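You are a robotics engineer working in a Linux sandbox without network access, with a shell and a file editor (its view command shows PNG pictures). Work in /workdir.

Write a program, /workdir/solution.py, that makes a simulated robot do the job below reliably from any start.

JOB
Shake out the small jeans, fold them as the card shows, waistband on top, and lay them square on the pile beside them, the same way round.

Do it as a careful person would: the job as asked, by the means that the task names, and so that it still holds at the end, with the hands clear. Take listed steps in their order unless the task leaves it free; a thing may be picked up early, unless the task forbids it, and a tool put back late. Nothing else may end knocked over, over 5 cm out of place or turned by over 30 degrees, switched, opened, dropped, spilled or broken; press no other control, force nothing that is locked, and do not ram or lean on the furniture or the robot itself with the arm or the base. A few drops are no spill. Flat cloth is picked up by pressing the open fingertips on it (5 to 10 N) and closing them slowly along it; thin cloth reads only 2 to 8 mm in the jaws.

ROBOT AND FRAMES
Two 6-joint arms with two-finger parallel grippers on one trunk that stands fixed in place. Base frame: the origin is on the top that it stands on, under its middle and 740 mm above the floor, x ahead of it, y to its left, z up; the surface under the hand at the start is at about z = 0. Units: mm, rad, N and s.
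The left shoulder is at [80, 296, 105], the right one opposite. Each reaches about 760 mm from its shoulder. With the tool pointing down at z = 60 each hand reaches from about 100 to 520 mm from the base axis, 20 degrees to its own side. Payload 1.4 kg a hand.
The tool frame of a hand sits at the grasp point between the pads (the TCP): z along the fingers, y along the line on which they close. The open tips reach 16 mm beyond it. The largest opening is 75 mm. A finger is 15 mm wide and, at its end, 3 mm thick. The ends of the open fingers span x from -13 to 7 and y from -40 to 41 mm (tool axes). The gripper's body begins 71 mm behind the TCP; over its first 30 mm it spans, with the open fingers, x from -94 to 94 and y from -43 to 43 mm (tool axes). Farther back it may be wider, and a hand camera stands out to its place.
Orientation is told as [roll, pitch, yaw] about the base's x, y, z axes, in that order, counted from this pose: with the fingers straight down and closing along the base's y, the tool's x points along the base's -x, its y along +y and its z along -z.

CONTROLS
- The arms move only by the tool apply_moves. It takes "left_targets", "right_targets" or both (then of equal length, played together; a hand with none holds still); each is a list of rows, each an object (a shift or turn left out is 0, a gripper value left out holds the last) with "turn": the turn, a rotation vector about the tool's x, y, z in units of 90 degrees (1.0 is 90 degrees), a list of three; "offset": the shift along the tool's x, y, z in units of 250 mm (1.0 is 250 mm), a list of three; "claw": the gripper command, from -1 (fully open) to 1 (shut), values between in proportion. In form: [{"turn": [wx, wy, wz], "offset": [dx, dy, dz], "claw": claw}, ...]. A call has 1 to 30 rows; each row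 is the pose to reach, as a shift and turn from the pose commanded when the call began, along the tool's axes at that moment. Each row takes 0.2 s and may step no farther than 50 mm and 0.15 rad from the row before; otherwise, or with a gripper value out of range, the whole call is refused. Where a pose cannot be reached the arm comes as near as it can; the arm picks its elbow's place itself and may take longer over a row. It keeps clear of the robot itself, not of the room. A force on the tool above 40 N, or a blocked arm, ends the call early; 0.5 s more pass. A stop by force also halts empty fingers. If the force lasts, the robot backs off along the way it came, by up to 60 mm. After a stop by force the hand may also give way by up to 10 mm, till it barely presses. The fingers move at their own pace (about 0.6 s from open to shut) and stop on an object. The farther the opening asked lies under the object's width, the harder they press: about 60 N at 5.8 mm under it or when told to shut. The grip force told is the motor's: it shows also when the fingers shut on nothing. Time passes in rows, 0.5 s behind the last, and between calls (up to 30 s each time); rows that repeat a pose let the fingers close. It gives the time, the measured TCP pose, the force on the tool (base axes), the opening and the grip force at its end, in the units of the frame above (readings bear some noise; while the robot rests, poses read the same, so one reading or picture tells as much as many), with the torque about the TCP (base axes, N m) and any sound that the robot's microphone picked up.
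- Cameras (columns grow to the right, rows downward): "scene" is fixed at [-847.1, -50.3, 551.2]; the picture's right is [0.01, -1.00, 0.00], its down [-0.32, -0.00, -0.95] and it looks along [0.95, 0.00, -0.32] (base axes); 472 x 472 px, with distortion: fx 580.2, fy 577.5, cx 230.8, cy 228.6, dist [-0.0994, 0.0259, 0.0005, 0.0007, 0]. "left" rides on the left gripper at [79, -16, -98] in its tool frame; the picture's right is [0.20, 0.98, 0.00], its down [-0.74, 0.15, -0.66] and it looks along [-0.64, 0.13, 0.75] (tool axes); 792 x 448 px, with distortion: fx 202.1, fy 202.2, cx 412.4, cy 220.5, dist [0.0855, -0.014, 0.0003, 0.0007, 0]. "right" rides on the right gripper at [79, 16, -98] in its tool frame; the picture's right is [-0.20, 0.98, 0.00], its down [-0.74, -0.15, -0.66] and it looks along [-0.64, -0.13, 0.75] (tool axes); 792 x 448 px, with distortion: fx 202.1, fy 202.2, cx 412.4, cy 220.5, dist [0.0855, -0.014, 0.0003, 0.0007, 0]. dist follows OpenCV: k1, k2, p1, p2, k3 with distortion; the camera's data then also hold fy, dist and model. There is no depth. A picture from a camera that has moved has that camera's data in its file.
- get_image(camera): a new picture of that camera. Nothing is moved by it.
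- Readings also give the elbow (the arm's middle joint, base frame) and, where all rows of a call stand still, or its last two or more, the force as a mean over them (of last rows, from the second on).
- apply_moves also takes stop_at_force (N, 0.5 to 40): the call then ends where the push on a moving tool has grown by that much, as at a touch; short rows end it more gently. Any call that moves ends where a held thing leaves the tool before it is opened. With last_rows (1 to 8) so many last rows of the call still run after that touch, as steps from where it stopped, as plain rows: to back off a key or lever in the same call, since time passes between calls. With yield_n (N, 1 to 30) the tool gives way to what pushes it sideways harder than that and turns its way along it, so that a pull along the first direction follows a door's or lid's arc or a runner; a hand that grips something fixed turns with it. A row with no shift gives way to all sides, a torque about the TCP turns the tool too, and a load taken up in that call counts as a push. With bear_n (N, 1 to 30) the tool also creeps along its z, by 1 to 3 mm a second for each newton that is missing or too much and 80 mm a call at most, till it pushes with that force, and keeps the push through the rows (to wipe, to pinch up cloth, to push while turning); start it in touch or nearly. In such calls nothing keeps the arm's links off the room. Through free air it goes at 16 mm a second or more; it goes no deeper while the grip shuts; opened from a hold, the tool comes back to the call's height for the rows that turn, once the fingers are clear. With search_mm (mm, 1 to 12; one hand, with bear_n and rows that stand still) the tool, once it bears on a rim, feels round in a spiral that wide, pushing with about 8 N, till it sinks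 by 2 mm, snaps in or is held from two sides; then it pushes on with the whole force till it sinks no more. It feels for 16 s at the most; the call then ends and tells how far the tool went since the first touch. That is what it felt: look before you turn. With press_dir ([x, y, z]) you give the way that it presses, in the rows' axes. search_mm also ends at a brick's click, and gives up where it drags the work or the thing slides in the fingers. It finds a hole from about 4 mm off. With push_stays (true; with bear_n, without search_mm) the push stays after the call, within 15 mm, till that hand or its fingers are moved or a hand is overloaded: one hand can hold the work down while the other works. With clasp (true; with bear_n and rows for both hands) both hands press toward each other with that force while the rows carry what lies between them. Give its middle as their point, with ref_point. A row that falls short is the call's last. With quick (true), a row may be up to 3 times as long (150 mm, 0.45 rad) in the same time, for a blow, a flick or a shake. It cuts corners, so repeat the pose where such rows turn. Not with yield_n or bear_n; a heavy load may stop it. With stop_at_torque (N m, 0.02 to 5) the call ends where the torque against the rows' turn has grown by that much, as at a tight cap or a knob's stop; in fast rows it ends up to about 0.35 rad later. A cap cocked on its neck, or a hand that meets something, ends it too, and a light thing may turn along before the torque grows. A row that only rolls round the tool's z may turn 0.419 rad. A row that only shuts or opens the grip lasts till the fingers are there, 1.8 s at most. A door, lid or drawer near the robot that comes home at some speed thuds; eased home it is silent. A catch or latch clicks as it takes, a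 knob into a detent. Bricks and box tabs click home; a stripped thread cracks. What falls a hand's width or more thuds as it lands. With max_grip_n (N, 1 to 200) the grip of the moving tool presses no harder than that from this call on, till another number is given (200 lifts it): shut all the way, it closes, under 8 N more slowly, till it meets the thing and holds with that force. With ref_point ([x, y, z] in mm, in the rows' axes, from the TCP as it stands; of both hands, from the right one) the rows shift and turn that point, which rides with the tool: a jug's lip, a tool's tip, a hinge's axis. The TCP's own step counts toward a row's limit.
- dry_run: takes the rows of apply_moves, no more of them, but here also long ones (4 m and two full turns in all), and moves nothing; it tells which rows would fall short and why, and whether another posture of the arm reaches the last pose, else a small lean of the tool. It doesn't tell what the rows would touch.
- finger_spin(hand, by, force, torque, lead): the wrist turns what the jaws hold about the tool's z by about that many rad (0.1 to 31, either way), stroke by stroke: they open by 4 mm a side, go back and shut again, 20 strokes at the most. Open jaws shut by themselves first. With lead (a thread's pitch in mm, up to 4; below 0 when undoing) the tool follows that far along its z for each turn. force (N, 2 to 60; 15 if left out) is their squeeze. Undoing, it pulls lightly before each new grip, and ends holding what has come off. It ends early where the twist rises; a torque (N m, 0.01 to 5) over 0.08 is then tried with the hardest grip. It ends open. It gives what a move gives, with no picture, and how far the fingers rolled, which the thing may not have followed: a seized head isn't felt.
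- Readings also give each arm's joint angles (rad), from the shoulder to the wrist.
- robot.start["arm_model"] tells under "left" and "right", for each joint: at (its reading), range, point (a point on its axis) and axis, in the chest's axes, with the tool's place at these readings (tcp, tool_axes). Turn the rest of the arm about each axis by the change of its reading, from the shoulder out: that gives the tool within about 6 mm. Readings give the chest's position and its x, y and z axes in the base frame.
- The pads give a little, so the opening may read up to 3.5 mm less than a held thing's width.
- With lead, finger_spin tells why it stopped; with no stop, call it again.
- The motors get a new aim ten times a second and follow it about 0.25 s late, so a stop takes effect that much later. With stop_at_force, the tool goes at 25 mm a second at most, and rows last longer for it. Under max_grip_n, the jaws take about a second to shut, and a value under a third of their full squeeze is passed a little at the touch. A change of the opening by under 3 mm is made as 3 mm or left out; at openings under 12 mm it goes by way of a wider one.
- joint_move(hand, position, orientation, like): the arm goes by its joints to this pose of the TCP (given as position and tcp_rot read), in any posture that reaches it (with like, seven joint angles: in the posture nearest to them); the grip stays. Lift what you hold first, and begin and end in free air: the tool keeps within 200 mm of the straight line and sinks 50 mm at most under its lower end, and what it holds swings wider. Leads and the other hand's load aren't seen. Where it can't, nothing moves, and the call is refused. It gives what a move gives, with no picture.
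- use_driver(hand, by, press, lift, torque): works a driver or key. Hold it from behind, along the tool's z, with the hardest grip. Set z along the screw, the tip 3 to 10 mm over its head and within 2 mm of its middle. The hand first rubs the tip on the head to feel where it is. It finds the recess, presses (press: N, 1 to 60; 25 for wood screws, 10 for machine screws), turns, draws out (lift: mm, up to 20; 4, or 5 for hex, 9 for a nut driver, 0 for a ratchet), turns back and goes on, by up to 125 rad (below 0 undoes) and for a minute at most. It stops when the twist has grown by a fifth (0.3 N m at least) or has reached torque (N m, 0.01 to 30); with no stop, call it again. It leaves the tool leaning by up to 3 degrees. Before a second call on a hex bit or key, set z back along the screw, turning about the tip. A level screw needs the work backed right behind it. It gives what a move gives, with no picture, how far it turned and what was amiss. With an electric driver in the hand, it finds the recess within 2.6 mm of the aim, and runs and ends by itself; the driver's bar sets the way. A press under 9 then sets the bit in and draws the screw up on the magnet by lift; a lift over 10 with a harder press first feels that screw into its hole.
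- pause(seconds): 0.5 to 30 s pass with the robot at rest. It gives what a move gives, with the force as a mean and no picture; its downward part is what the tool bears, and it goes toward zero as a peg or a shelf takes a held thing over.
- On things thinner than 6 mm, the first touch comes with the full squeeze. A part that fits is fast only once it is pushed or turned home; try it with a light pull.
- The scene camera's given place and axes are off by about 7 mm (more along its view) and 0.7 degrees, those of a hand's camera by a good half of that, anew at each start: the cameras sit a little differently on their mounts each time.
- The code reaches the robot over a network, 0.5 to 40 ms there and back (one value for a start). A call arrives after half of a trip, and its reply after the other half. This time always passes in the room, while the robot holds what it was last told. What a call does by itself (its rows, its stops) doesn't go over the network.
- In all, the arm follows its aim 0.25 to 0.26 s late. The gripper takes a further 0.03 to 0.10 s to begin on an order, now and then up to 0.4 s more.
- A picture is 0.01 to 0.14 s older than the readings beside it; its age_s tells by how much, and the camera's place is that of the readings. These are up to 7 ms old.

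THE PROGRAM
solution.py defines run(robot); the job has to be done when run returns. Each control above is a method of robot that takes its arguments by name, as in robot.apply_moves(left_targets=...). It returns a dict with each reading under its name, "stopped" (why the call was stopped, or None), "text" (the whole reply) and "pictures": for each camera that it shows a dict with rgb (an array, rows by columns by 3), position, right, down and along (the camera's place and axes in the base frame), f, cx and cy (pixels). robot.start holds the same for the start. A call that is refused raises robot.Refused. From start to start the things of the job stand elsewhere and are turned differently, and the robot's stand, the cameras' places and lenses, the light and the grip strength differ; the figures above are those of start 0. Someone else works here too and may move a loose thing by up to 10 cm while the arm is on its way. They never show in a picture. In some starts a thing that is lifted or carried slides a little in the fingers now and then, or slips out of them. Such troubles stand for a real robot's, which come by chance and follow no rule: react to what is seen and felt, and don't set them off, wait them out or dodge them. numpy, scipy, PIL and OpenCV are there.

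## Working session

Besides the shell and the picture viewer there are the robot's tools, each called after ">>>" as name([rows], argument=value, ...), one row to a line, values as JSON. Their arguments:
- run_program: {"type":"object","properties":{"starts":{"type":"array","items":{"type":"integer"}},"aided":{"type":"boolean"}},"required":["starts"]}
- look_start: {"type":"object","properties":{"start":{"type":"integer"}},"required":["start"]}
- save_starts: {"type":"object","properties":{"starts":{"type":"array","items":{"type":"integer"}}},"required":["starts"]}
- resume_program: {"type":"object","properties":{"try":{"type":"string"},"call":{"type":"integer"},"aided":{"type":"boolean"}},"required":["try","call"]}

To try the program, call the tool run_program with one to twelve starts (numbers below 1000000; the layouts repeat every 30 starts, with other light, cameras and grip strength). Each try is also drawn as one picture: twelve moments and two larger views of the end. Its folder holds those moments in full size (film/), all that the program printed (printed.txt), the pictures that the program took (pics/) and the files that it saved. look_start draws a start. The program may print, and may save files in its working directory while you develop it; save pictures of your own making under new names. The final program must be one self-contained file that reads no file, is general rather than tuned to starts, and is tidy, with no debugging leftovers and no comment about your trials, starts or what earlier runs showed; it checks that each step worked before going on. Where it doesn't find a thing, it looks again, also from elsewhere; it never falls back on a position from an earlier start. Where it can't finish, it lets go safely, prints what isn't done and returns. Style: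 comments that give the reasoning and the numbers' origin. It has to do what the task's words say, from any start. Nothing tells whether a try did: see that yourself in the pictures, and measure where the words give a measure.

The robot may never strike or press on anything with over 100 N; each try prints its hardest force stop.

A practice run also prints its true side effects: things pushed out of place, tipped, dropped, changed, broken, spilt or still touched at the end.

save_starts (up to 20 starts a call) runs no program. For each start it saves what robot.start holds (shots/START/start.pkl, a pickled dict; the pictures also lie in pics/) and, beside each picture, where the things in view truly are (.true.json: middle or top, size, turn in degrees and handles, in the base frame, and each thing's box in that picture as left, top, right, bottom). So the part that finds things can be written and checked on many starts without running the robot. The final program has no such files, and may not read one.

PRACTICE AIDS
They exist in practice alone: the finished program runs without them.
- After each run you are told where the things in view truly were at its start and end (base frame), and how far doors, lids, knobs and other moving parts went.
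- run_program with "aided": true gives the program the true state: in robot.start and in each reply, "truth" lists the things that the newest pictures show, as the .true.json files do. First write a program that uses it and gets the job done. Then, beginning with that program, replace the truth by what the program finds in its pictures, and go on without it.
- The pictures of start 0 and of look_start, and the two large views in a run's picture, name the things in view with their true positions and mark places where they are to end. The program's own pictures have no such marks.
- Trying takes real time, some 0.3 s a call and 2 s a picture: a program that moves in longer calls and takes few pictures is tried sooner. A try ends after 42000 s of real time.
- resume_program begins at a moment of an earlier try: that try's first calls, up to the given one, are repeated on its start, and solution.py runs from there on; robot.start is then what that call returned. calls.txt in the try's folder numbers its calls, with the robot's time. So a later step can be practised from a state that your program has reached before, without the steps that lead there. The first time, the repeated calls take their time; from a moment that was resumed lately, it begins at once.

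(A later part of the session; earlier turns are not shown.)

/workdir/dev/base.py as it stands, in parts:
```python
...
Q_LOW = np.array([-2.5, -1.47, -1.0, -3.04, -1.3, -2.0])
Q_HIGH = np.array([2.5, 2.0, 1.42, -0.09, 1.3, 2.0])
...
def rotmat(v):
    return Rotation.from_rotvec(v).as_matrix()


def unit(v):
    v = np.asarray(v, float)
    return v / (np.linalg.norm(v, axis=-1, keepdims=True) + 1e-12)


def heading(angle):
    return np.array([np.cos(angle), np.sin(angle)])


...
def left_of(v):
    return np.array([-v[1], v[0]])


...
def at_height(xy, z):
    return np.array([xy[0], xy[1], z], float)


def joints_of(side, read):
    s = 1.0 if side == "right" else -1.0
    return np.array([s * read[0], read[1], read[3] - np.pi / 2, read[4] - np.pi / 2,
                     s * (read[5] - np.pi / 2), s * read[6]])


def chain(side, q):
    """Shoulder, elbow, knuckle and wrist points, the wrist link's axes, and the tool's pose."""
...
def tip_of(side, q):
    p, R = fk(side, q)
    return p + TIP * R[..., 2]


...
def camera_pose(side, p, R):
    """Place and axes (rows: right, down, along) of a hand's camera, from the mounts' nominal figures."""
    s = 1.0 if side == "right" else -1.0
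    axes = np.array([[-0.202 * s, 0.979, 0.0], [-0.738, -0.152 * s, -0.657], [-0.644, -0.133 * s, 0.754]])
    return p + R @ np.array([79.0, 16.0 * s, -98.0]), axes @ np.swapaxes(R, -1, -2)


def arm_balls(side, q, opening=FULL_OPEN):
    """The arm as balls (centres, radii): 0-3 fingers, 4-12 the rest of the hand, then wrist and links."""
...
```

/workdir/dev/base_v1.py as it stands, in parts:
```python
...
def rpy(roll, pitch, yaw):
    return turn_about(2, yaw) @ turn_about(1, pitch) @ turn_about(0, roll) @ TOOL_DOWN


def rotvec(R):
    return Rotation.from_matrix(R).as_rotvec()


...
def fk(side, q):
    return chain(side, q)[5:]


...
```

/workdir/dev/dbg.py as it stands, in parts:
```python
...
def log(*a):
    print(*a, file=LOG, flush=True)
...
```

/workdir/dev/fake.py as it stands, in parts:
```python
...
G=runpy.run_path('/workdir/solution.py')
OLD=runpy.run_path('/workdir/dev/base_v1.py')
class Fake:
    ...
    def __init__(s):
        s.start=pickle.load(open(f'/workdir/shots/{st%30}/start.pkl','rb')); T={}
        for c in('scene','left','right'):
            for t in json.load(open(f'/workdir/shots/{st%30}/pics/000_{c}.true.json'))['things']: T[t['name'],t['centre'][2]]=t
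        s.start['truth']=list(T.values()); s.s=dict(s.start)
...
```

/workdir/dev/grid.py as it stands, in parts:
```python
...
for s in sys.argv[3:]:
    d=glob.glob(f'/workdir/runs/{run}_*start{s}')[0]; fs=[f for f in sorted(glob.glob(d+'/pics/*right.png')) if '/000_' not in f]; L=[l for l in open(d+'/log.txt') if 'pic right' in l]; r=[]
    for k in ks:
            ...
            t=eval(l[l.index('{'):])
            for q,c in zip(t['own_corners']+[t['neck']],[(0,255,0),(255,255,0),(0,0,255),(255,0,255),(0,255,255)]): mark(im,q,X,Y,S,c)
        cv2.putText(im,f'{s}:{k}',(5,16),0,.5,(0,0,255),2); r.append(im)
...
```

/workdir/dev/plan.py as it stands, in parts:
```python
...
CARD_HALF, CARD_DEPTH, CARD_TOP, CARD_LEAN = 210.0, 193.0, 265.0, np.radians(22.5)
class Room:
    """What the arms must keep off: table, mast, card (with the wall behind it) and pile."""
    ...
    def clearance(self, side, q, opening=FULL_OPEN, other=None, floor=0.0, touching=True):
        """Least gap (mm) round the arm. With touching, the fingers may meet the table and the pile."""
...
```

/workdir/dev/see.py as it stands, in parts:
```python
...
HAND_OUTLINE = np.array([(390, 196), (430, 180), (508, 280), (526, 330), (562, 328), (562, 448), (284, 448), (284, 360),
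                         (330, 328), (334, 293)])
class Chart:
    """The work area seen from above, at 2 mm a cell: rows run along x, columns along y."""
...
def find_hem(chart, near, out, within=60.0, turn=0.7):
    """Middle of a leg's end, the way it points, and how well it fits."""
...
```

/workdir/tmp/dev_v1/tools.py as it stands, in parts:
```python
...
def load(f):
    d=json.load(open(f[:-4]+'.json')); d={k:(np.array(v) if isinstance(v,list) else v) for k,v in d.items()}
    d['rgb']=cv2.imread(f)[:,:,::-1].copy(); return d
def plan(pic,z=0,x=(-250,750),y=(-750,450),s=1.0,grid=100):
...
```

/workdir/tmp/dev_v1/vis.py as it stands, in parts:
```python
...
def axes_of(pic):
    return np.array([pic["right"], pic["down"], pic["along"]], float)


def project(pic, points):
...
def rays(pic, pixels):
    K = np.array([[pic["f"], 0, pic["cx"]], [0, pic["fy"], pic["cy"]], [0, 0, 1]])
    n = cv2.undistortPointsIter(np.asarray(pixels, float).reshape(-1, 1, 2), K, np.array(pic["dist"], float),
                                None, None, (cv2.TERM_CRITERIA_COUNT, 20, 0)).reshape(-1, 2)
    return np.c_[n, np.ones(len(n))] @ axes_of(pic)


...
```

View /workdir/tmp/a.png

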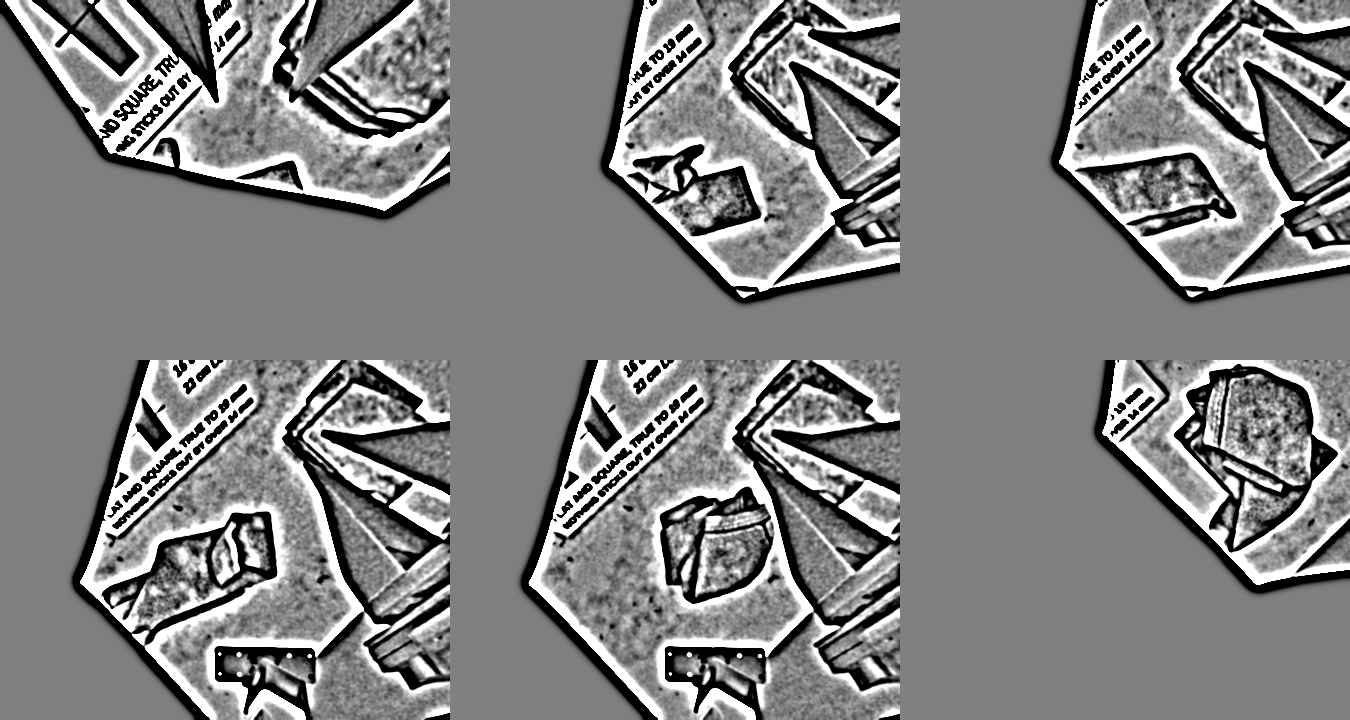

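```bash
cd /workdir; cat > dev/reg.py <<'E'
exec(open('/workdir/dev/tools.py').read())
CELL=2.0; LOW=np.array([-120.,-760]); HIGH=np.array([760.,360])
PTS=np.stack(np.meshgrid(np.arange(LOW[0],HIGH[0],CELL),np.arange(LOW[1],HIGH[1],CELL),indexing='ij'),-1)
def moved(p,e):
    A=axes_of(p)@rotmat(e[3:]).T
    return dict(p,position=p['position']+e[:3],right=A[0],down=A[1],along=A[2])
def texture(p,card=None):
    rgb=p['rgb'].astype(np.float32); uv=project(p,np.dstack([PTS,0*PTS[...,0]])).astype(np.float32)
    im=cv2.remap(cv2.GaussianBlur(rgb,(0,0),.7),uv,None,cv2.INTER_LINEAR); g=np.log(im.sum(-1)+20)
    seen=(uv[...,0]>2)&(uv[...,0]<789)&(uv[...,1]>2)&(uv[...,1]<445)
    d=np.linalg.norm(PTS-p['position'][:2],axis=-1); seen&=d<2.0*p['position'][2]
    blue=np.log((im[...,2]+8)/(im[...,0]+8)); top=np.percentile(g[seen],75); ref=np.median(blue[seen&(g>top)])
    ok=seen&(cv2.GaussianBlur(g,(0,0),1)>top-.42)&(abs(cv2.GaussianBlur(blue,(0,0),1.5)-ref)<.07)
    if card is not None:
        c=p['position'][:2]; ok&=~(((PTS-card[0])@left_of(card[1])>-35))
    ok=cv2.erode(ok.astype(np.uint8),np.ones((9,9),np.uint8)).astype(np.float32)
    bl=lambda s:cv2.GaussianBlur(g*ok,(0,0),s)/(cv2.GaussianBlur(ok,(0,0),s)+1e-4)
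    h=(bl(1.2)-bl(4))*ok; s=h[ok>0].std()
    return np.clip(h/s,-3,3),ok
def matches(a,b,R,W=20):
    out=[]
    for i in range(W+R,a[0].shape[0]-W-R,W):
        for j in range(W+R,a[0].shape[1]-W-R,W):
            sl=np.s_[i-W:i+W+1,j-W:j+W+1]; big=np.s_[i-W-R:i+W+R+1,j-W-R:j+W+R+1]
            if a[1][sl].mean()<.55 or b[1][sl].mean()<.5: continue
            c=cv2.matchTemplate(b[0][big],a[0][sl],cv2.TM_CCORR_NORMED); k=np.unravel_index(c.argmax(),c.shape)
            if c[k]<.35 or min(k)==0 or max(k)==2*R: continue
            sub=[(m-p)/(2*(m+p-2*c[k])) for m,p in((c[k[0]-1,k[1]],c[k[0]+1,k[1]]),(c[k[0],k[1]-1],c[k[0],k[1]+1]))]
            out.append((*PTS[i,j],*(PTS[i,j]+CELL*(np.array(k)-R+sub)),c[k]))
    return np.array(out).reshape(-1,5)
def tool_axes(p): return (camera_pose('right',np.zeros(3),np.eye(3))[1].T@axes_of(p)).T
def adjust(P,card,verbose=False):
    n=len(P); E=np.zeros((n,6)); com=np.zeros(3); T=np.array([tool_axes(p) for p in P])
    for R,sc in((24,4.),(8,2.),(4,1.2)):
        Q=[moved(p,e) for p,e in zip(P,E)]; X=[texture(q,card) for q in Q]; obs=[]
        for i in range(n):
            for j in range(i):
                m=matches(X[i],X[j],R)
                if len(m)>=4: obs.append((i,j,rays(P[i],project(Q[i],np.c_[m[:,:2],0*m[:,0]])),rays(P[j],project(Q[j],np.c_[m[:,2:4],0*m[:,0]]))))
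        def hit(p,e,d):
            d=d@rotmat(e[3:]).T; c=p['position']+e[:3]; return (c-d*(c[2]/d[:,2:]))[:,:2]
        def gaps(E): return np.concatenate([hit(P[i],E[i],a)-hit(P[j],E[j],b) for i,j,a,b in obs])
        def res(x):
            E=x[3:].reshape(n,6); g=gaps(E)/sc; r=np.linalg.norm(g,axis=1,keepdims=True)+1e-9; g=g/r*np.sqrt(np.log1p(r*r))
            return np.r_[g.ravel(),(E[:,:3]/4).ravel(),((E[:,3:]-T@x[:3])/.02).ravel(),x[:3]/.07]
        x=least_squares(res,np.r_[com,E.ravel()],x_scale=np.r_[[.01]*3,np.tile([3,3,3,.01,.01,.01],n)],max_nfev=40).x; com,E=x[:3],x[3:].reshape(n,6)
        r=np.linalg.norm(gaps(E),axis=1)
    return E,com,T,r,obs
def card_of(s):
    for c in('scene','right'):
        for t in json.load(open(f'/workdir/shots/{s%30}/pics/000_{c}.true.json'))['things']:
            if 'card' in t['name']: a=heading(np.radians(t['yaw'])); return np.array(t['centre'][:2])-96.5*left_of(a),a
if __name__=='__main__':
  for d in sys.argv[1:]:
    fs=sorted(glob.glob(f'/workdir/runs/{d}/pics/*right.png')); P=[load(f) for f in fs]
    E,com,T,r,obs=adjust(P,card_of(int(d.split('start')[1])))
    print(d,'n',len(r),'median',np.median(r).round(2),'in',(r<3).mean().round(2),'common deg',np.degrees(com))
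    for k,(f,p,e,t) in enumerate(zip(fs,P,E,T)):
        print('  ',os.path.basename(f)[:3],p['position'].round(),'dp',e[:3].round(1),'tool rot',np.degrees(t.T@e[3:]).round(1),sum(len(o[2]) for o in obs if k in o[:2]))
E
time python3 dev/reg.py 004_start0 011_start112 011_start42 011_start78
```

```text
004_start0 n 706 median 0.94 in 0.88 common deg [-1.46  0.6   1.04]
   000 [ 319. -281.  223.] dp [ 3.3  3.7 -1.7] tool rot [-1.9 -1.   1.5] 89
   002 [ 165. -287.  325.] dp [ 0.2  5.7 -3.5] tool rot [-1.5 -1.8  1.2] 136
   005 [ 213. -131.  414.] dp [-0.3 -4.2  0.2] tool rot [-1.3  2.   0.7] 182
   007 [ 218. -130.  350.] dp [ 2.6 -4.7  1. ] tool rot [-1.3  2.2  0.5] 210
   009 [152. -34. 436.] dp [ 1.7 -5.8 -2.5] tool rot [-1.2  1.7  0.8] 160
   012 [ 283. -245.  416.] dp [-3.7 -1.   1.8] tool rot [-1.4  2.4  0.7] 262
   014 [ 493. -477.  349.] dp [-8.  -1.5  4.4] tool rot [-0.9  2.8  0.8] 203
   017 [ 256. -365.  318.] dp [ 1.9  4.2 -0.3] tool rot [-1.8 -1.4  1.7] 84
   019 [ 318. -285.  225.] dp [ 2.3  3.5 -1.5] tool rot [-1.9 -1.2  1.6] 86
011_start112 n 273 median 1.0 in 0.88 common deg [-1.29  1.68  3.56]
   000 [ 320. -281.  223.] dp [ 1.9  5.1 -5. ] tool rot [-3.2 -0.4  4.5] 67
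   010 [ 340. -332.  356.] dp [-1.4 -0.2  2.7] tool rot [-1.1  2.2  3.4] 106
   018 [ 340. -338.  359.] dp [-3.  -3.6  2.7] tool rot [-1.4  2.2  3.7] 107
   034 [ 298. -257.  440.] dp [ 3.1  0.2 -0.4] tool rot [-1.   2.2  3.4] 110
   043 [ 295. -257.  443.] dp [ 2.1 -0.7 -0.5] tool rot [-1.   2.4  3.4] 100
   051 [ 470. -373.  211.] dp [ 0. -0. -0.] tool rot [-1.3  1.7  3.6] 0
   055 [ 460. -436.  437.] dp [-2.7 -0.7 -5. ] tool rot [-0.2  1.7  3.2] 56
011_start42 n 534 median 0.5 in 0.94 common deg [-0.08 -0.47 -1.27]
   000 [ 320. -282.  222.] dp [ 4.6  2.6 -2.1] tool rot [ 0.3 -0.4 -1.7] 167
   010 [ 340. -335.  357.] dp [-0.7 -0.9 -3.4] tool rot [-0.  -0.4 -1.1] 205
   019 [ 340. -335.  358.] dp [-0.7 -0.7 -3. ] tool rot [-0.1 -0.4 -1.1] 207
   036 [ 296. -257.  440.] dp [-4.3  2.  -1. ] tool rot [-0.3 -0.5 -1.4] 210
   045 [ 296. -256.  442.] dp [-3.6  2.4 -0.7] tool rot [-0.2 -0.5 -1.4] 187
   053 [ 486. -420.  191.] dp [-0. -0. -0.] tool rot [-0.1 -0.5 -1.3] 0
   057 [ 458. -436.  441.] dp [ 4.7 -5.4 -1.8] tool rot [-0.1 -0.7 -1. ] 92
011_start78 n 457 median 0.6 in 0.93 common deg [1.98 1.89 2.64]
   000 [ 321. -281.  222.] dp [ 3.7 -0.6  6.3] tool rot [-2.1  4.   0.9] 117
   010 [ 339. -333.  358.] dp [ 1.4  1.6 -2.7] tool rot [2.8 1.7 3.3] 167
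   019 [ 341. -337.  360.] dp [-0.  -2.5 -2.6] tool rot [2.5 1.6 3.8] 178
   036 [ 297. -256.  438.] dp [-3.   3.9 -2.7] tool rot [3.2 1.4 2.4] 198
   045 [ 298. -257.  444.] dp [-3.4  3.1 -2.2] tool rot [3.1 1.5 2.4] 164
   054 [ 476. -378.  215.] dp [-0.  0. -0.] tool rot [2.  1.9 2.6] 0
   058 [ 458. -435.  437.] dp [ 1.3 -5.5 -2.7] tool rot [2.3 1.3 3.3] 90
real	0m12.008s
user	0m15.329s
sys	0m0.716s
```

```bash
cd /workdir; cat > dev/reg2.py <<'E'
exec(open('/workdir/dev/reg.py').read().split("if __name__")[0])
import runpy; OLD=runpy.run_path('/workdir/dev/base_v1.py')
def qof(p,mount):
    R=axes_of(p).T@np.linalg.inv(mount[1].T); U,_,Vt=np.linalg.svd(R); R=U@Vt
    return np.array(OLD['ik']('right',p['position']-R@mount[0],R)[0])
def mount_of(d,p):
    st=int(d.split('start')[1]); s=pickle.load(open(f'/workdir/shots/{st%30}/start.pkl','rb')); R=rpy(*s['right_tcp_rot']); q=s['pictures']['right']
    return R.T@(q['position']-np.array(s['right_position'])),axes_of(q)@R
def err(q,x,mount):
    p0,R0=fk('right',q); p1,R1=fk('right',q+x[:6])
    return np.c_[p1+R1@(mount[0]+x[9:12])-p0-R0@mount[0],rotvec(R1@rotmat(x[6:9])@np.swapaxes(R0,1,2))]
def hit(p,e,d):
    d=d@rotmat(e[3:]).T; c=p['position']+e[:3]; return (c-d*(c[2]/d[:,2:]))[:,:2]
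for d in sys.argv[1:]:
    fs=sorted(glob.glob(f'/workdir/runs/{d}/pics/*right.png')); P=[load(f) for f in fs]; mount=mount_of(d,P[0]); Q=np.array([qof(p,mount) for p in P]); n=len(P)
    E,com,T,r,obs=adjust(P,card_of(int(d.split('start')[1])))
    def gaps(E): return np.concatenate([hit(P[i],E[i],a)-hit(P[j],E[j],b) for i,j,a,b in obs])
    for free in (1e-4,.004):
        def EE(x): return np.array([err(Q[k:k+1],x[:12]+np.r_[x[12+6*k:18+6*k],np.zeros(6)],mount)[0] for k in range(n)])
        def res(x):
            g=gaps(EE(x))/1.2; r=np.linalg.norm(g,axis=1,keepdims=True)+1e-9; g=g/r*np.sqrt(np.log1p(r*r))
            return np.r_[g.ravel(),x[:3]/.01,x[3:6]/.05,x[6:9]/.006,x[9:12]/2.5,x[12:]/free]
        x=least_squares(res,np.zeros(12+6*n),x_scale=np.r_[[.01]*9,[2]*3,[.01]*6*n],max_nfev=40).x; E2=EE(x); r2=np.linalg.norm(gaps(E2),axis=1)
        print(d,'free',np.median(r).round(2),'model',np.median(r2).round(2),np.percentile(r2,80).round(2),'dq',np.degrees(x[:6]).round(1),'mount',np.degrees(x[6:9]).round(1),x[9:12].round(1))
    print('   per-pic sd deg',np.degrees(x[12:].reshape(n,6)).std(0).round(2),'tip err at start',(tip_of('right',Q[0]+x[:6])-tip_of('right',Q[0])).round(1))
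    L=[l for l in open(f'/workdir/runs/{d}/log.txt') if 'pic right' in l] if os.path.exists(f'/workdir/runs/{d}/log.txt') else []
    if L:
        exec(open('/workdir/dev/see.py').read()); t=eval(L[0][L[0].index('{'):])['own_corners'][0]
        for nm,e in(('raw',0*E[1]),('free',E[1]),('model',E2[1])):
            a,aa,f=find_hem(Chart(moved(P[1],e),5.),np.array(t[:2])+[48,15],-1.25,40,.3); print('   ',nm,(a-52*left_of(heading(aa))-t[:2]).round(1),round(np.degrees(aa),1),round(f,2),end='')
        print()
E
time python3 dev/reg2.py 004_start0 011_start112 011_start42 011_start78 011_start198 011_start128 011_start162 011_start232
```

```text
004_start0 free 0.94 model 1.65 2.94 dq [ 0.   0.1 -1.5 -0.5 -1.6  1.2] mount [ 0.1  0.2 -0.1] [ 1.7  2.2 -2.8]
004_start0 free 0.94 model 0.99 2.27 dq [ 0.  -0.6 -0.2 -1.  -1.7  0.9] mount [-0.1  0.1 -0.1] [-0.3  2.  -0.9]
   per-pic sd deg [0.08 0.1  0.12 0.05 0.17 0.1 ] tip err at start [5.3 6.3 3.5]
011_start112 free 1.0 model 1.77 3.16 dq [ 0.   0.4 -0.4 -1.  -3.2  2.4] mount [-0.   0.2  0.1] [ 3.9 -2.3 -3.2]
011_start112 free 1.0 model 1.0 2.23 dq [ 0.   0.2 -0.2 -0.7 -3.3  2.9] mount [0.1 0.2 0.1] [ 0.4 -1.4  0.3]
   per-pic sd deg [0.1  0.14 0.08 0.1  0.06 0.08] tip err at start [ 4.1 12.7 -0.2]
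    raw [ -2.7 -16.4] -69.3 0.98    free [ 0.3 10.6] -72.8 0.97    model [5.  8.6] -70.5 0.99
011_start42 free 0.5 model 0.74 1.54 dq [-0.   0.4  0.3 -0.3  0.6 -1.8] mount [-0.2 -0.5  0. ] [-4.8 -1.4  4. ]
011_start42 free 0.5 model 0.5 1.28 dq [-0.   0.3  0.5 -0.7  0.7 -1. ] mount [-0.3 -0.1  0. ] [-6.3 -1.9  3.5]
   per-pic sd deg [0.11 0.1  0.05 0.06 0.07 0.07] tip err at start [ 1.2 -3.  -3.9]
    raw [-6.7 12.6] -72.8 0.93    free [-4.3  3.6] -71.6 0.94    model [-1.3 -0.4] -71.6 0.99
011_start78 free 0.6 model 1.62 3.21 dq [ 0.   1.1  0.3  3.9 -2.1 -0.7] mount [-0.2 -0.8  0.2] [-2.5 -5.6  2.4]
011_start78 free 0.6 model 0.58 1.46 dq [ 0.   0.5  0.2  4.  -1.9 -0.1] mount [-0.2 -0.2  0.2] [-5.1 -4.8  3.8]
   per-pic sd deg [0.18 0.13 0.04 0.09 0.07 0.14] tip err at start [-18.6   5.8   1. ]
    raw [ -0.7 -23.4] -69.3 0.95    free [-13.3   2.7] -68.2 0.98    model [-17.9   2.7] -67.0 0.99
011_start198 free 0.73 model 1.29 1.97 dq [-0.   0.4  2.   2.9 -1.8  1. ] mount [-0.  -0.5  0.2] [ 3.3 -3.5 -3.5]
011_start198 free 0.73 model 0.74 1.71 dq [ 0.   0.1  0.4  4.1 -1.7  1.1] mount [-0.   0.1  0.1] [-0.2 -3.3  0.9]
   per-pic sd deg [0.05 0.05 0.04 0.08 0.04 0.11] tip err at start [-19.6   6.    2.7]
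    raw [  4.3 -32.4] -69.3 0.93    free [-12.    1.6] -70.5 0.96    model [-18.3   2.7] -68.2 0.96
011_start128 free 0.66 model 1.04 2.06 dq [ 0.   0.1  1.   1.6  1.3 -1.6] mount [ 0.2 -0.6 -0.1] [-0.9  1.7 -3.8]
011_start128 free 0.66 model 0.66 1.58 dq [-0.   0.3  0.5  1.7  1.5 -1. ] mount [ 0.1 -0.2 -0.1] [-4.   1.6 -1.2]
   per-pic sd deg [0.1  0.07 0.08 0.07 0.07 0.12] tip err at start [-9.7 -5.8 -1.4]
    raw [5.3 4.6] -72.8 0.99    free [-9.3  2.6] -71.6 0.98    model [-11.3  -0.4] -71.6 0.99
011_start162 free 0.89 model 1.08 2.37 dq [ 0.   0.6  0.4 -0.1  0.4 -2.3] mount [ 0.  -0.6  0.1] [ 0.4 -2.2 -4.1]
011_start162 free 0.89 model 0.87 2.02 dq [ 0.   0.8  0.6 -0.2  0.4 -2.2] mount [-0.  -0.3  0. ] [-1.4 -2.  -2.1]
   per-pic sd deg [0.04 0.12 0.12 0.07 0.04 0.08] tip err at start [-1.9 -3.1 -6.5]
    raw [ 0.3 11.6] -72.8 0.99    free [-4.3  6.6] -71.6 0.99    model [-5.3  2.6] -71.6 0.99
011_start232 free 1.14 model 1.6 3.14 dq [-0.  -0.4  0.5 -1.8 -3.2  3.2] mount [ 0.2 -0.4  0.1] [ 5.  -1.6 -3.6]
011_start232 free 1.14 model 1.16 2.74 dq [ 0.  -0.2  0.1 -1.2 -3.2  3.1] mount [ 0.2 -0.2  0.1] [ 1.5 -1.3 -0.7]
   per-pic sd deg [0.09 0.06 0.06 0.08 0.03 0.09] tip err at start [ 4.8 12.7 -0. ]
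    raw [ -0.7 -16.4] -69.3 0.99    free [1.7 7.6] -71.6 0.99    model [7.  8.6] -70.5 0.99
real	0m43.085s
user	1m5.863s
sys	0m1.396s
```

```bash
cd /workdir; cat > tmp/v.py <<'E'
src=open('/workdir/dev/reg2.py').read().split("for d in sys.argv")[0]; exec(src); exec(open('/workdir/dev/see.py').read())
def err2(q,x,mount,kind):
    p0,R0=fk('right',q); p1,R1=fk('right',q+x[:6])
    if kind=='tcp': p1=p0
    return np.c_[p1+x[12:15]+R1@(mount[0]+x[9:12])-p0-R0@mount[0],rotvec(R1@rotmat(x[6:9])@np.swapaxes(R0,1,2))]
for d in sys.argv[1:]:
    fs=sorted(glob.glob(f'/workdir/runs/{d}/pics/*right.png')); P=[load(f) for f in fs]; mount=mount_of(d,P[0]); Q=np.array([qof(p,mount) for p in P]); n=len(P)
    E,com,T,r,obs=adjust(P,card_of(int(d.split('start')[1])))
    L=[l for l in open(f'/workdir/runs/{d}/log.txt') if 'pic right' in l]; t=np.array(eval(L[0][L[0].index('{'):])['own_corners'][0])
    p1=moved(P[1],E[1]); a,aa,f=find_hem(Chart(p1,5.),t[:2]+[48,15],-1.25,40,.3); ray=rays(P[1],project(p1,at_height(a-52*left_of(heading(aa)),0)))
    def gaps(E): return np.concatenate([hit(P[i],E[i],a)-hit(P[j],E[j],b) for i,j,a,b in obs])
    print(d,'free',np.median(r).round(2))
    for kind,s3,sb in(('wide',.05,.01),('shift',.008,20),('tcp',.008,3)):
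        def res(x):
            E=err2(Q,x,mount,kind); g=gaps(E)/1.2; r=np.linalg.norm(g,axis=1,keepdims=True)+1e-9; g=g/r*np.sqrt(np.log1p(r*r))
            return np.r_[g.ravel()*.5,(hit(P[1],E[1],ray)[0]-t[:2])/2,x[:3]/s3,x[3:6]/.05,x[6:9]/.005,x[9:12]/2.,x[12:]/sb]
        f=least_squares(res,np.zeros(15),x_scale=np.r_[[.01]*9,[2]*6],max_nfev=40); x=f.x; r2=np.linalg.norm(gaps(err2(Q,x,mount,kind)),axis=1)
        print('  ',kind,round(f.cost,1),np.median(r2).round(2),'dq',np.degrees(x[:6]).round(1),'mount',np.degrees(x[6:9]).round(1),x[9:12].round(1),'shift',x[12:].round(1))
E
time python3 tmp/v.py 011_start112 011_start42 011_start78 011_start198 011_start128 011_start232;  python3 - <<'E'
import pickle,numpy as np
np.set_printoptions(precision=2,suppress=True,linewidth=170)
exec(open('/workdir/dev/base.py').read())
for s in (0,8,12,18,22):
    S=pickle.load(open(f'/workdir/shots/{s}/start.pkl','rb')); q=joints_of('right',S['right_joint angles']); p,R=fk('right',q); R1=rpy(*S['right_tcp_rot']); c=S['pictures']['right']
    print(s,q,p-S['right_position'],np.degrees(rotvec(R.T@R1)),R1.T@(c['position']-np.array(S['right_position'])),c['f'],c['cx'],c['cy'])
E
```

```text
011_start112 free 1.0
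   wide 50.7 1.89 dq [-1.7  0.1 -0.3 -1.  -3.   2.3] mount [0.  0.2 0.1] [ 3.2 -2.2 -1.5] shift [-0.  0.  0.]
   shift 49.9 1.94 dq [-0.   0.2 -0.  -1.3 -3.1  2.3] mount [0.  0.2 0.2] [ 2.4 -2.6 -0. ] shift [-4.3 -4.8  4.6]
   tcp 61.4 2.23 dq [ 0.2 -0.  -0.  -1.1 -3.6  2.3] mount [-0.2 -0.2  0. ] [ 3.4  0.9 -2.7] shift [-2.1  1.6  5.3]
011_start42 free 0.5
   wide 49.8 0.86 dq [ 1.   0.5  0.3 -0.3  0.6 -1.7] mount [-0.1 -0.5  0. ] [-4.3 -1.   3.3] shift [ 0. -0. -0.]
   shift 46.7 0.87 dq [ 0.   0.1  0.2  0.1  0.7 -1.7] mount [-0.2 -0.5 -0. ] [-2.8  0.1 -0.3] shift [ 5.1  0.  -8. ]
   tcp 54.8 0.88 dq [-0.2 -0.  -0.  -0.   0.8 -1.9] mount [-0.1 -0.3  0. ] [-4.2 -2.5  2.4] shift [ 2.4  0.  -6.4]
011_start78 free 0.6
   wide 104.8 2.16 dq [ 3.7  1.5 -0.5  3.9 -1.2 -0.4] mount [ 0.2 -0.1  0.2] [-4.7 -4.4  3.8] shift [ 0. -0. -0.]
   shift 83.3 1.93 dq [ 0.   0.3  0.3  4.4 -1.8 -0.6] mount [-0.1 -0.4  0.1] [-1.4 -3.3 -1.8] shift [ 21.2  -2.3 -10.5]
   tcp 131.1 2.65 dq [-0.3  0.1  0.1  4.2 -1.3 -0.6] mount [ 0.5 -0.5  0.2] [-0.4 -5.8  6.8] shift [ 8.3  5.8 -7.8]
011_start198 free 0.73
   wide 76.4 1.73 dq [ 3.3  1.2 -1.4  3.8 -0.6  1.2] mount [0.1 0.4 0.2] [ 1.8 -4.9 -0.4] shift [ 0. -0.  0.]
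   shift 59.7 1.49 dq [ 0.   0.6  0.8  3.2 -1.3  1.1] mount [ 0.  -0.   0.2] [ 1.6 -3.9 -1.4] shift [19.4 -1.5  1.9]
   tcp 82.3 1.9 dq [ 0.   0.1  0.1  3.2 -0.9  2.2] mount [0.1 0.  0.2] [ 3.  -4.6  2.7] shift [ 7.   2.6 -2.4]
011_start128 free 0.66
   wide 66.6 1.29 dq [ 2.1 -0.2  0.5  1.7  1.6 -1.6] mount [ 0.1 -0.3 -0. ] [-3.1 -0.2 -0. ] shift [ 0. -0.  0.]
   shift 58.3 1.11 dq [ 0.   0.3  0.8  1.5  1.3 -1.7] mount [ 0.1 -0.6 -0. ] [-2.5  0.2 -0.6] shift [12.2  1.7  4.6]
   tcp 88.1 1.65 dq [-0.5  0.   0.   1.5  2.  -1.9] mount [ 0.4 -0.5  0.1] [-1.1 -4.4  2.9] shift [ 5.3  0.7 -0.1]
011_start232 free 1.14
   wide 39.0 1.71 dq [-2.2 -1.5  1.1 -1.8 -3.   3.1] mount [ 0.1 -0.1  0.1] [ 2.2 -1.  -2.2] shift [-0.  0.  0.]
   shift 38.0 1.61 dq [-0.  -0.   0.3 -1.7 -2.9  3.1] mount [ 0.1 -0.1  0.1] [ 1.4 -2.  -0.8] shift [-7.1 -4.   6.2]
   tcp 50.1 1.89 dq [ 0.1 -0.  -0.  -1.5 -3.3  3.1] mount [-0.2 -0.4 -0. ] [ 1.   2.6 -4.5] shift [-3.6  2.6  5.7]
0 [ 0.01  0.45 -0.28 -0.14 -0.    0.01] [-0.16 -0.25 -0.09] [-0.02 -0.03 -0.  ] [ 78.99  15.69 -98.37] 202.1 412.4 220.5
8 [ 0.01  0.45 -0.28 -0.14 -0.    0.01] [0.29 0.4  0.03] [-0.02  0.03  0.  ] [ 78.79  15.99 -98.65] 202.1 412.4 220.5
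12 [ 0.01  0.45 -0.28 -0.14 -0.    0.01] [ 0.07  0.3  -0.48] [-0.03 -0.03  0.11] [ 78.72  15.64 -98.33] 202.1 412.4 220.5
18 [ 0.01  0.45 -0.29 -0.15 -0.    0.01] [ 0.15 -0.03  0.37] [-0.02  0.09  0.  ] [ 78.79  15.79 -98.64] 202.1 412.4 220.5
22 [ 0.01  0.45 -0.29 -0.14 -0.    0.01] [-0.04  0.44 -0.06] [-0.02 -0.02  0.06] [ 78.95  15.93 -98.54] 202.1 412.4 220.5
real	0m18.542s
user	0m24.995s
sys	0m0.948s
```

```bash
cd /workdir
cat > tmp/v.py <<'E'
exec(open('/workdir/dev/tools.py').read()); exec(open('/workdir/dev/plan.py').read()); exec(open('/workdir/dev/see.py').read())
p0=load('/workdir/runs/005_start17/pics/012_right.png')
M=np.zeros((448,792),np.uint8); cv2.fillPoly(M,[HAND_OUTLINE],1); M=cv2.dilate(M,np.ones((25,25),np.uint8))
room=Room(); room.card=(np.array([175,90.])+300*heading(-np.pi/4),heading(-np.pi/4)); room.pile=(np.array([459,-445.]),heading(np.pi/4),123,98,77); CARD_HALF=320
def uv2(u,v): return np.stack([(u+v)/2**.5,(v-u)/2**.5,0*u],-1)
def score(q,P,detail=False):
    gap=room.clearance('right',q,14,None,130,touching=False)
    c,A=camera_pose('right',*fk('right',q)); pic=dict(p0,position=c,right=A[0],down=A[1],along=A[2])
    uv=project(pic,P); ok=(uv[:,0]>40)&(uv[:,0]<752)&(uv[:,1]>16)&(uv[:,1]<430)
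    i=np.clip(uv,0,[791,447]).astype(int); ok&=M[i[:,1],i[:,0]]==0
    B,r=arm_balls('right',q); B,r=B[15:],r[15:]
    d=unit(P-c); t=(B-c)@d.T; ok&=~((np.linalg.norm((B-c)[:,None]-t[...,None]*d,axis=-1)<r[:,None])&(t>0)).any(0)
    res=202/np.linalg.norm(P-c,axis=1); st=-d[:,2]
    if detail: return ok.mean().round(2),np.percentile(res[ok],[5,50]),np.degrees(np.arccos(st.min())).round(),c,A[2],gap.round()
    return ok.mean()**2*(ok*res**.4*st).mean()-(gap<25)*(25-gap)*.05
from scipy.optimize import differential_evolution as de
for name,(u0,u1,v0,v1),roll in [('work',(30,590,-130,250),(-2,2)),('left',(0,330,-60,260),(-2,2)),('mid',(150,500,-100,190),(-2,2)),('pile',(520,870,-160,170),(-2,2)),('mid0',(250,560,-100,190),(-.3,.3)),('midneg',(150,560,-100,190),(-1.95,-1.2)),('pile0',(520,870,-160,170),(-.6,.6))]:
    U,V=np.meshgrid(np.linspace(u0,u1,12),np.linspace(v0,v1,8)); P=uv2(U.ravel(),V.ravel()); P=P[np.linalg.norm(P,axis=1)>70]
    if name[:4]=='pile': P[:,2]=77
    r=min((de(lambda q:-score(q,P),list(zip(np.r_[-1.6,Q_LOW[1:5]+.05,max(roll[0],-1.93)],np.r_[1.6,Q_HIGH[1:5]-.05,min(roll[1],1.93)])),maxiter=60,popsize=12,seed=seed,polish=False,tol=0) for seed in(0,1)),key=lambda r:r.fun)
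    print(name,r.x.round(2).tolist(),round(-r.fun,3),*score(r.x,P,True))
E
time python3 tmp/v.py; sed -n 1,14p runs/011_start112/log.txt | cut -c1-160 | grep move
```

```text
work [1.52, -0.34, -0.34, -0.14, 0.09, 1.5] 0.471 0.97 [0.27 0.35] 55.0 [-47.08 -92.68 455.3 ] [ 0.74  0.41 -0.54] 64.0
left [0.54, -0.34, 0.0, -0.43, -0.19, 1.9] 0.681 1.0 [0.41 0.43] 29.0 [224.51 -59.48 444.27] [ 0.52 -0.18 -0.84] 118.0
mid [0.23, -0.41, -0.28, -0.14, 0.09, 1.92] 0.659 1.0 [0.37 0.4 ] 30.0 [ 246.01 -149.38  488.89] [ 0.42 -0.54 -0.73] 45.0
pile [-0.88, 0.13, -0.88, -0.18, -0.25, 1.92] 0.615 0.99 [0.35 0.39] 38.0 [ 359.2  -466.76  553.85] [ 0.04 -0.6  -0.8 ] 158.0
mid0 [0.19, -0.37, 0.19, -0.15, -0.62, 0.25] 0.606 0.99 [0.42 0.51] 52.0 [ 121.45 -209.63  319.14] [ 0.76  0.36 -0.55] 83.0
midneg [0.16, -0.42, -0.34, -0.18, 0.08, -1.91] 0.607 1.0 [0.32 0.37] 40.0 [ 248.56 -397.44  500.85] [ 0.49  0.68 -0.55] 33.0
pile0 [-0.86, 0.01, -0.49, -0.15, -0.97, 0.6] 0.55 1.0 [0.34 0.42] 54.0 [ 244.25 -355.44  444.8 ] [ 0.82 -0.41 -0.39] 63.0
1 move t 5.0 wall 3 | l tip [293, 223, 777] F [-0.6, 0.3, -1.5] w 74.9 | r tip [396, -296, 106] F [0.0, -0.2, -1.4] w 74.9 
2 move t 8.3 wall 8 | l tip [293, 224, 777] F [-1.9, -2.0, -1.3] w 74.9 | r tip [334, -128, 89] F [0.4, 1.2, 1.2] w 74.9 
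3 move t 17.2 wall 267 | l tip [293, 224, 777] F [-1.1, -1.0, -0.5] w 74.9 | r tip [333, -123, 3] F [-1.2, 0.8, 3.9] w 6.6 
4 move t 21.0 wall 381 | l tip [293, 224, 777] F [0.4, -0.2, -0.4] w 74.9 | r tip [316, -232, 20] F [1.8, -0.8, 1.6] w 6.3 
5 move t 23.2 wall 433 | l tip [293, 224, 777] F [-0.5, -0.6, -0.7] w 74.9 | r tip [309, -234, 107] F [-0.9, -0.2, 0.0] w 60.1 
6 move t 25.9 wall 453 | l tip [293, 224, 777] F [-0.1, -0.4, -0.6] w 74.9 | r tip [407, -386, 245] F [0.0, 1.2, -1.1] w 14.5 
real	0m33.385s
user	0m32.460s
sys	0m0.121s
```

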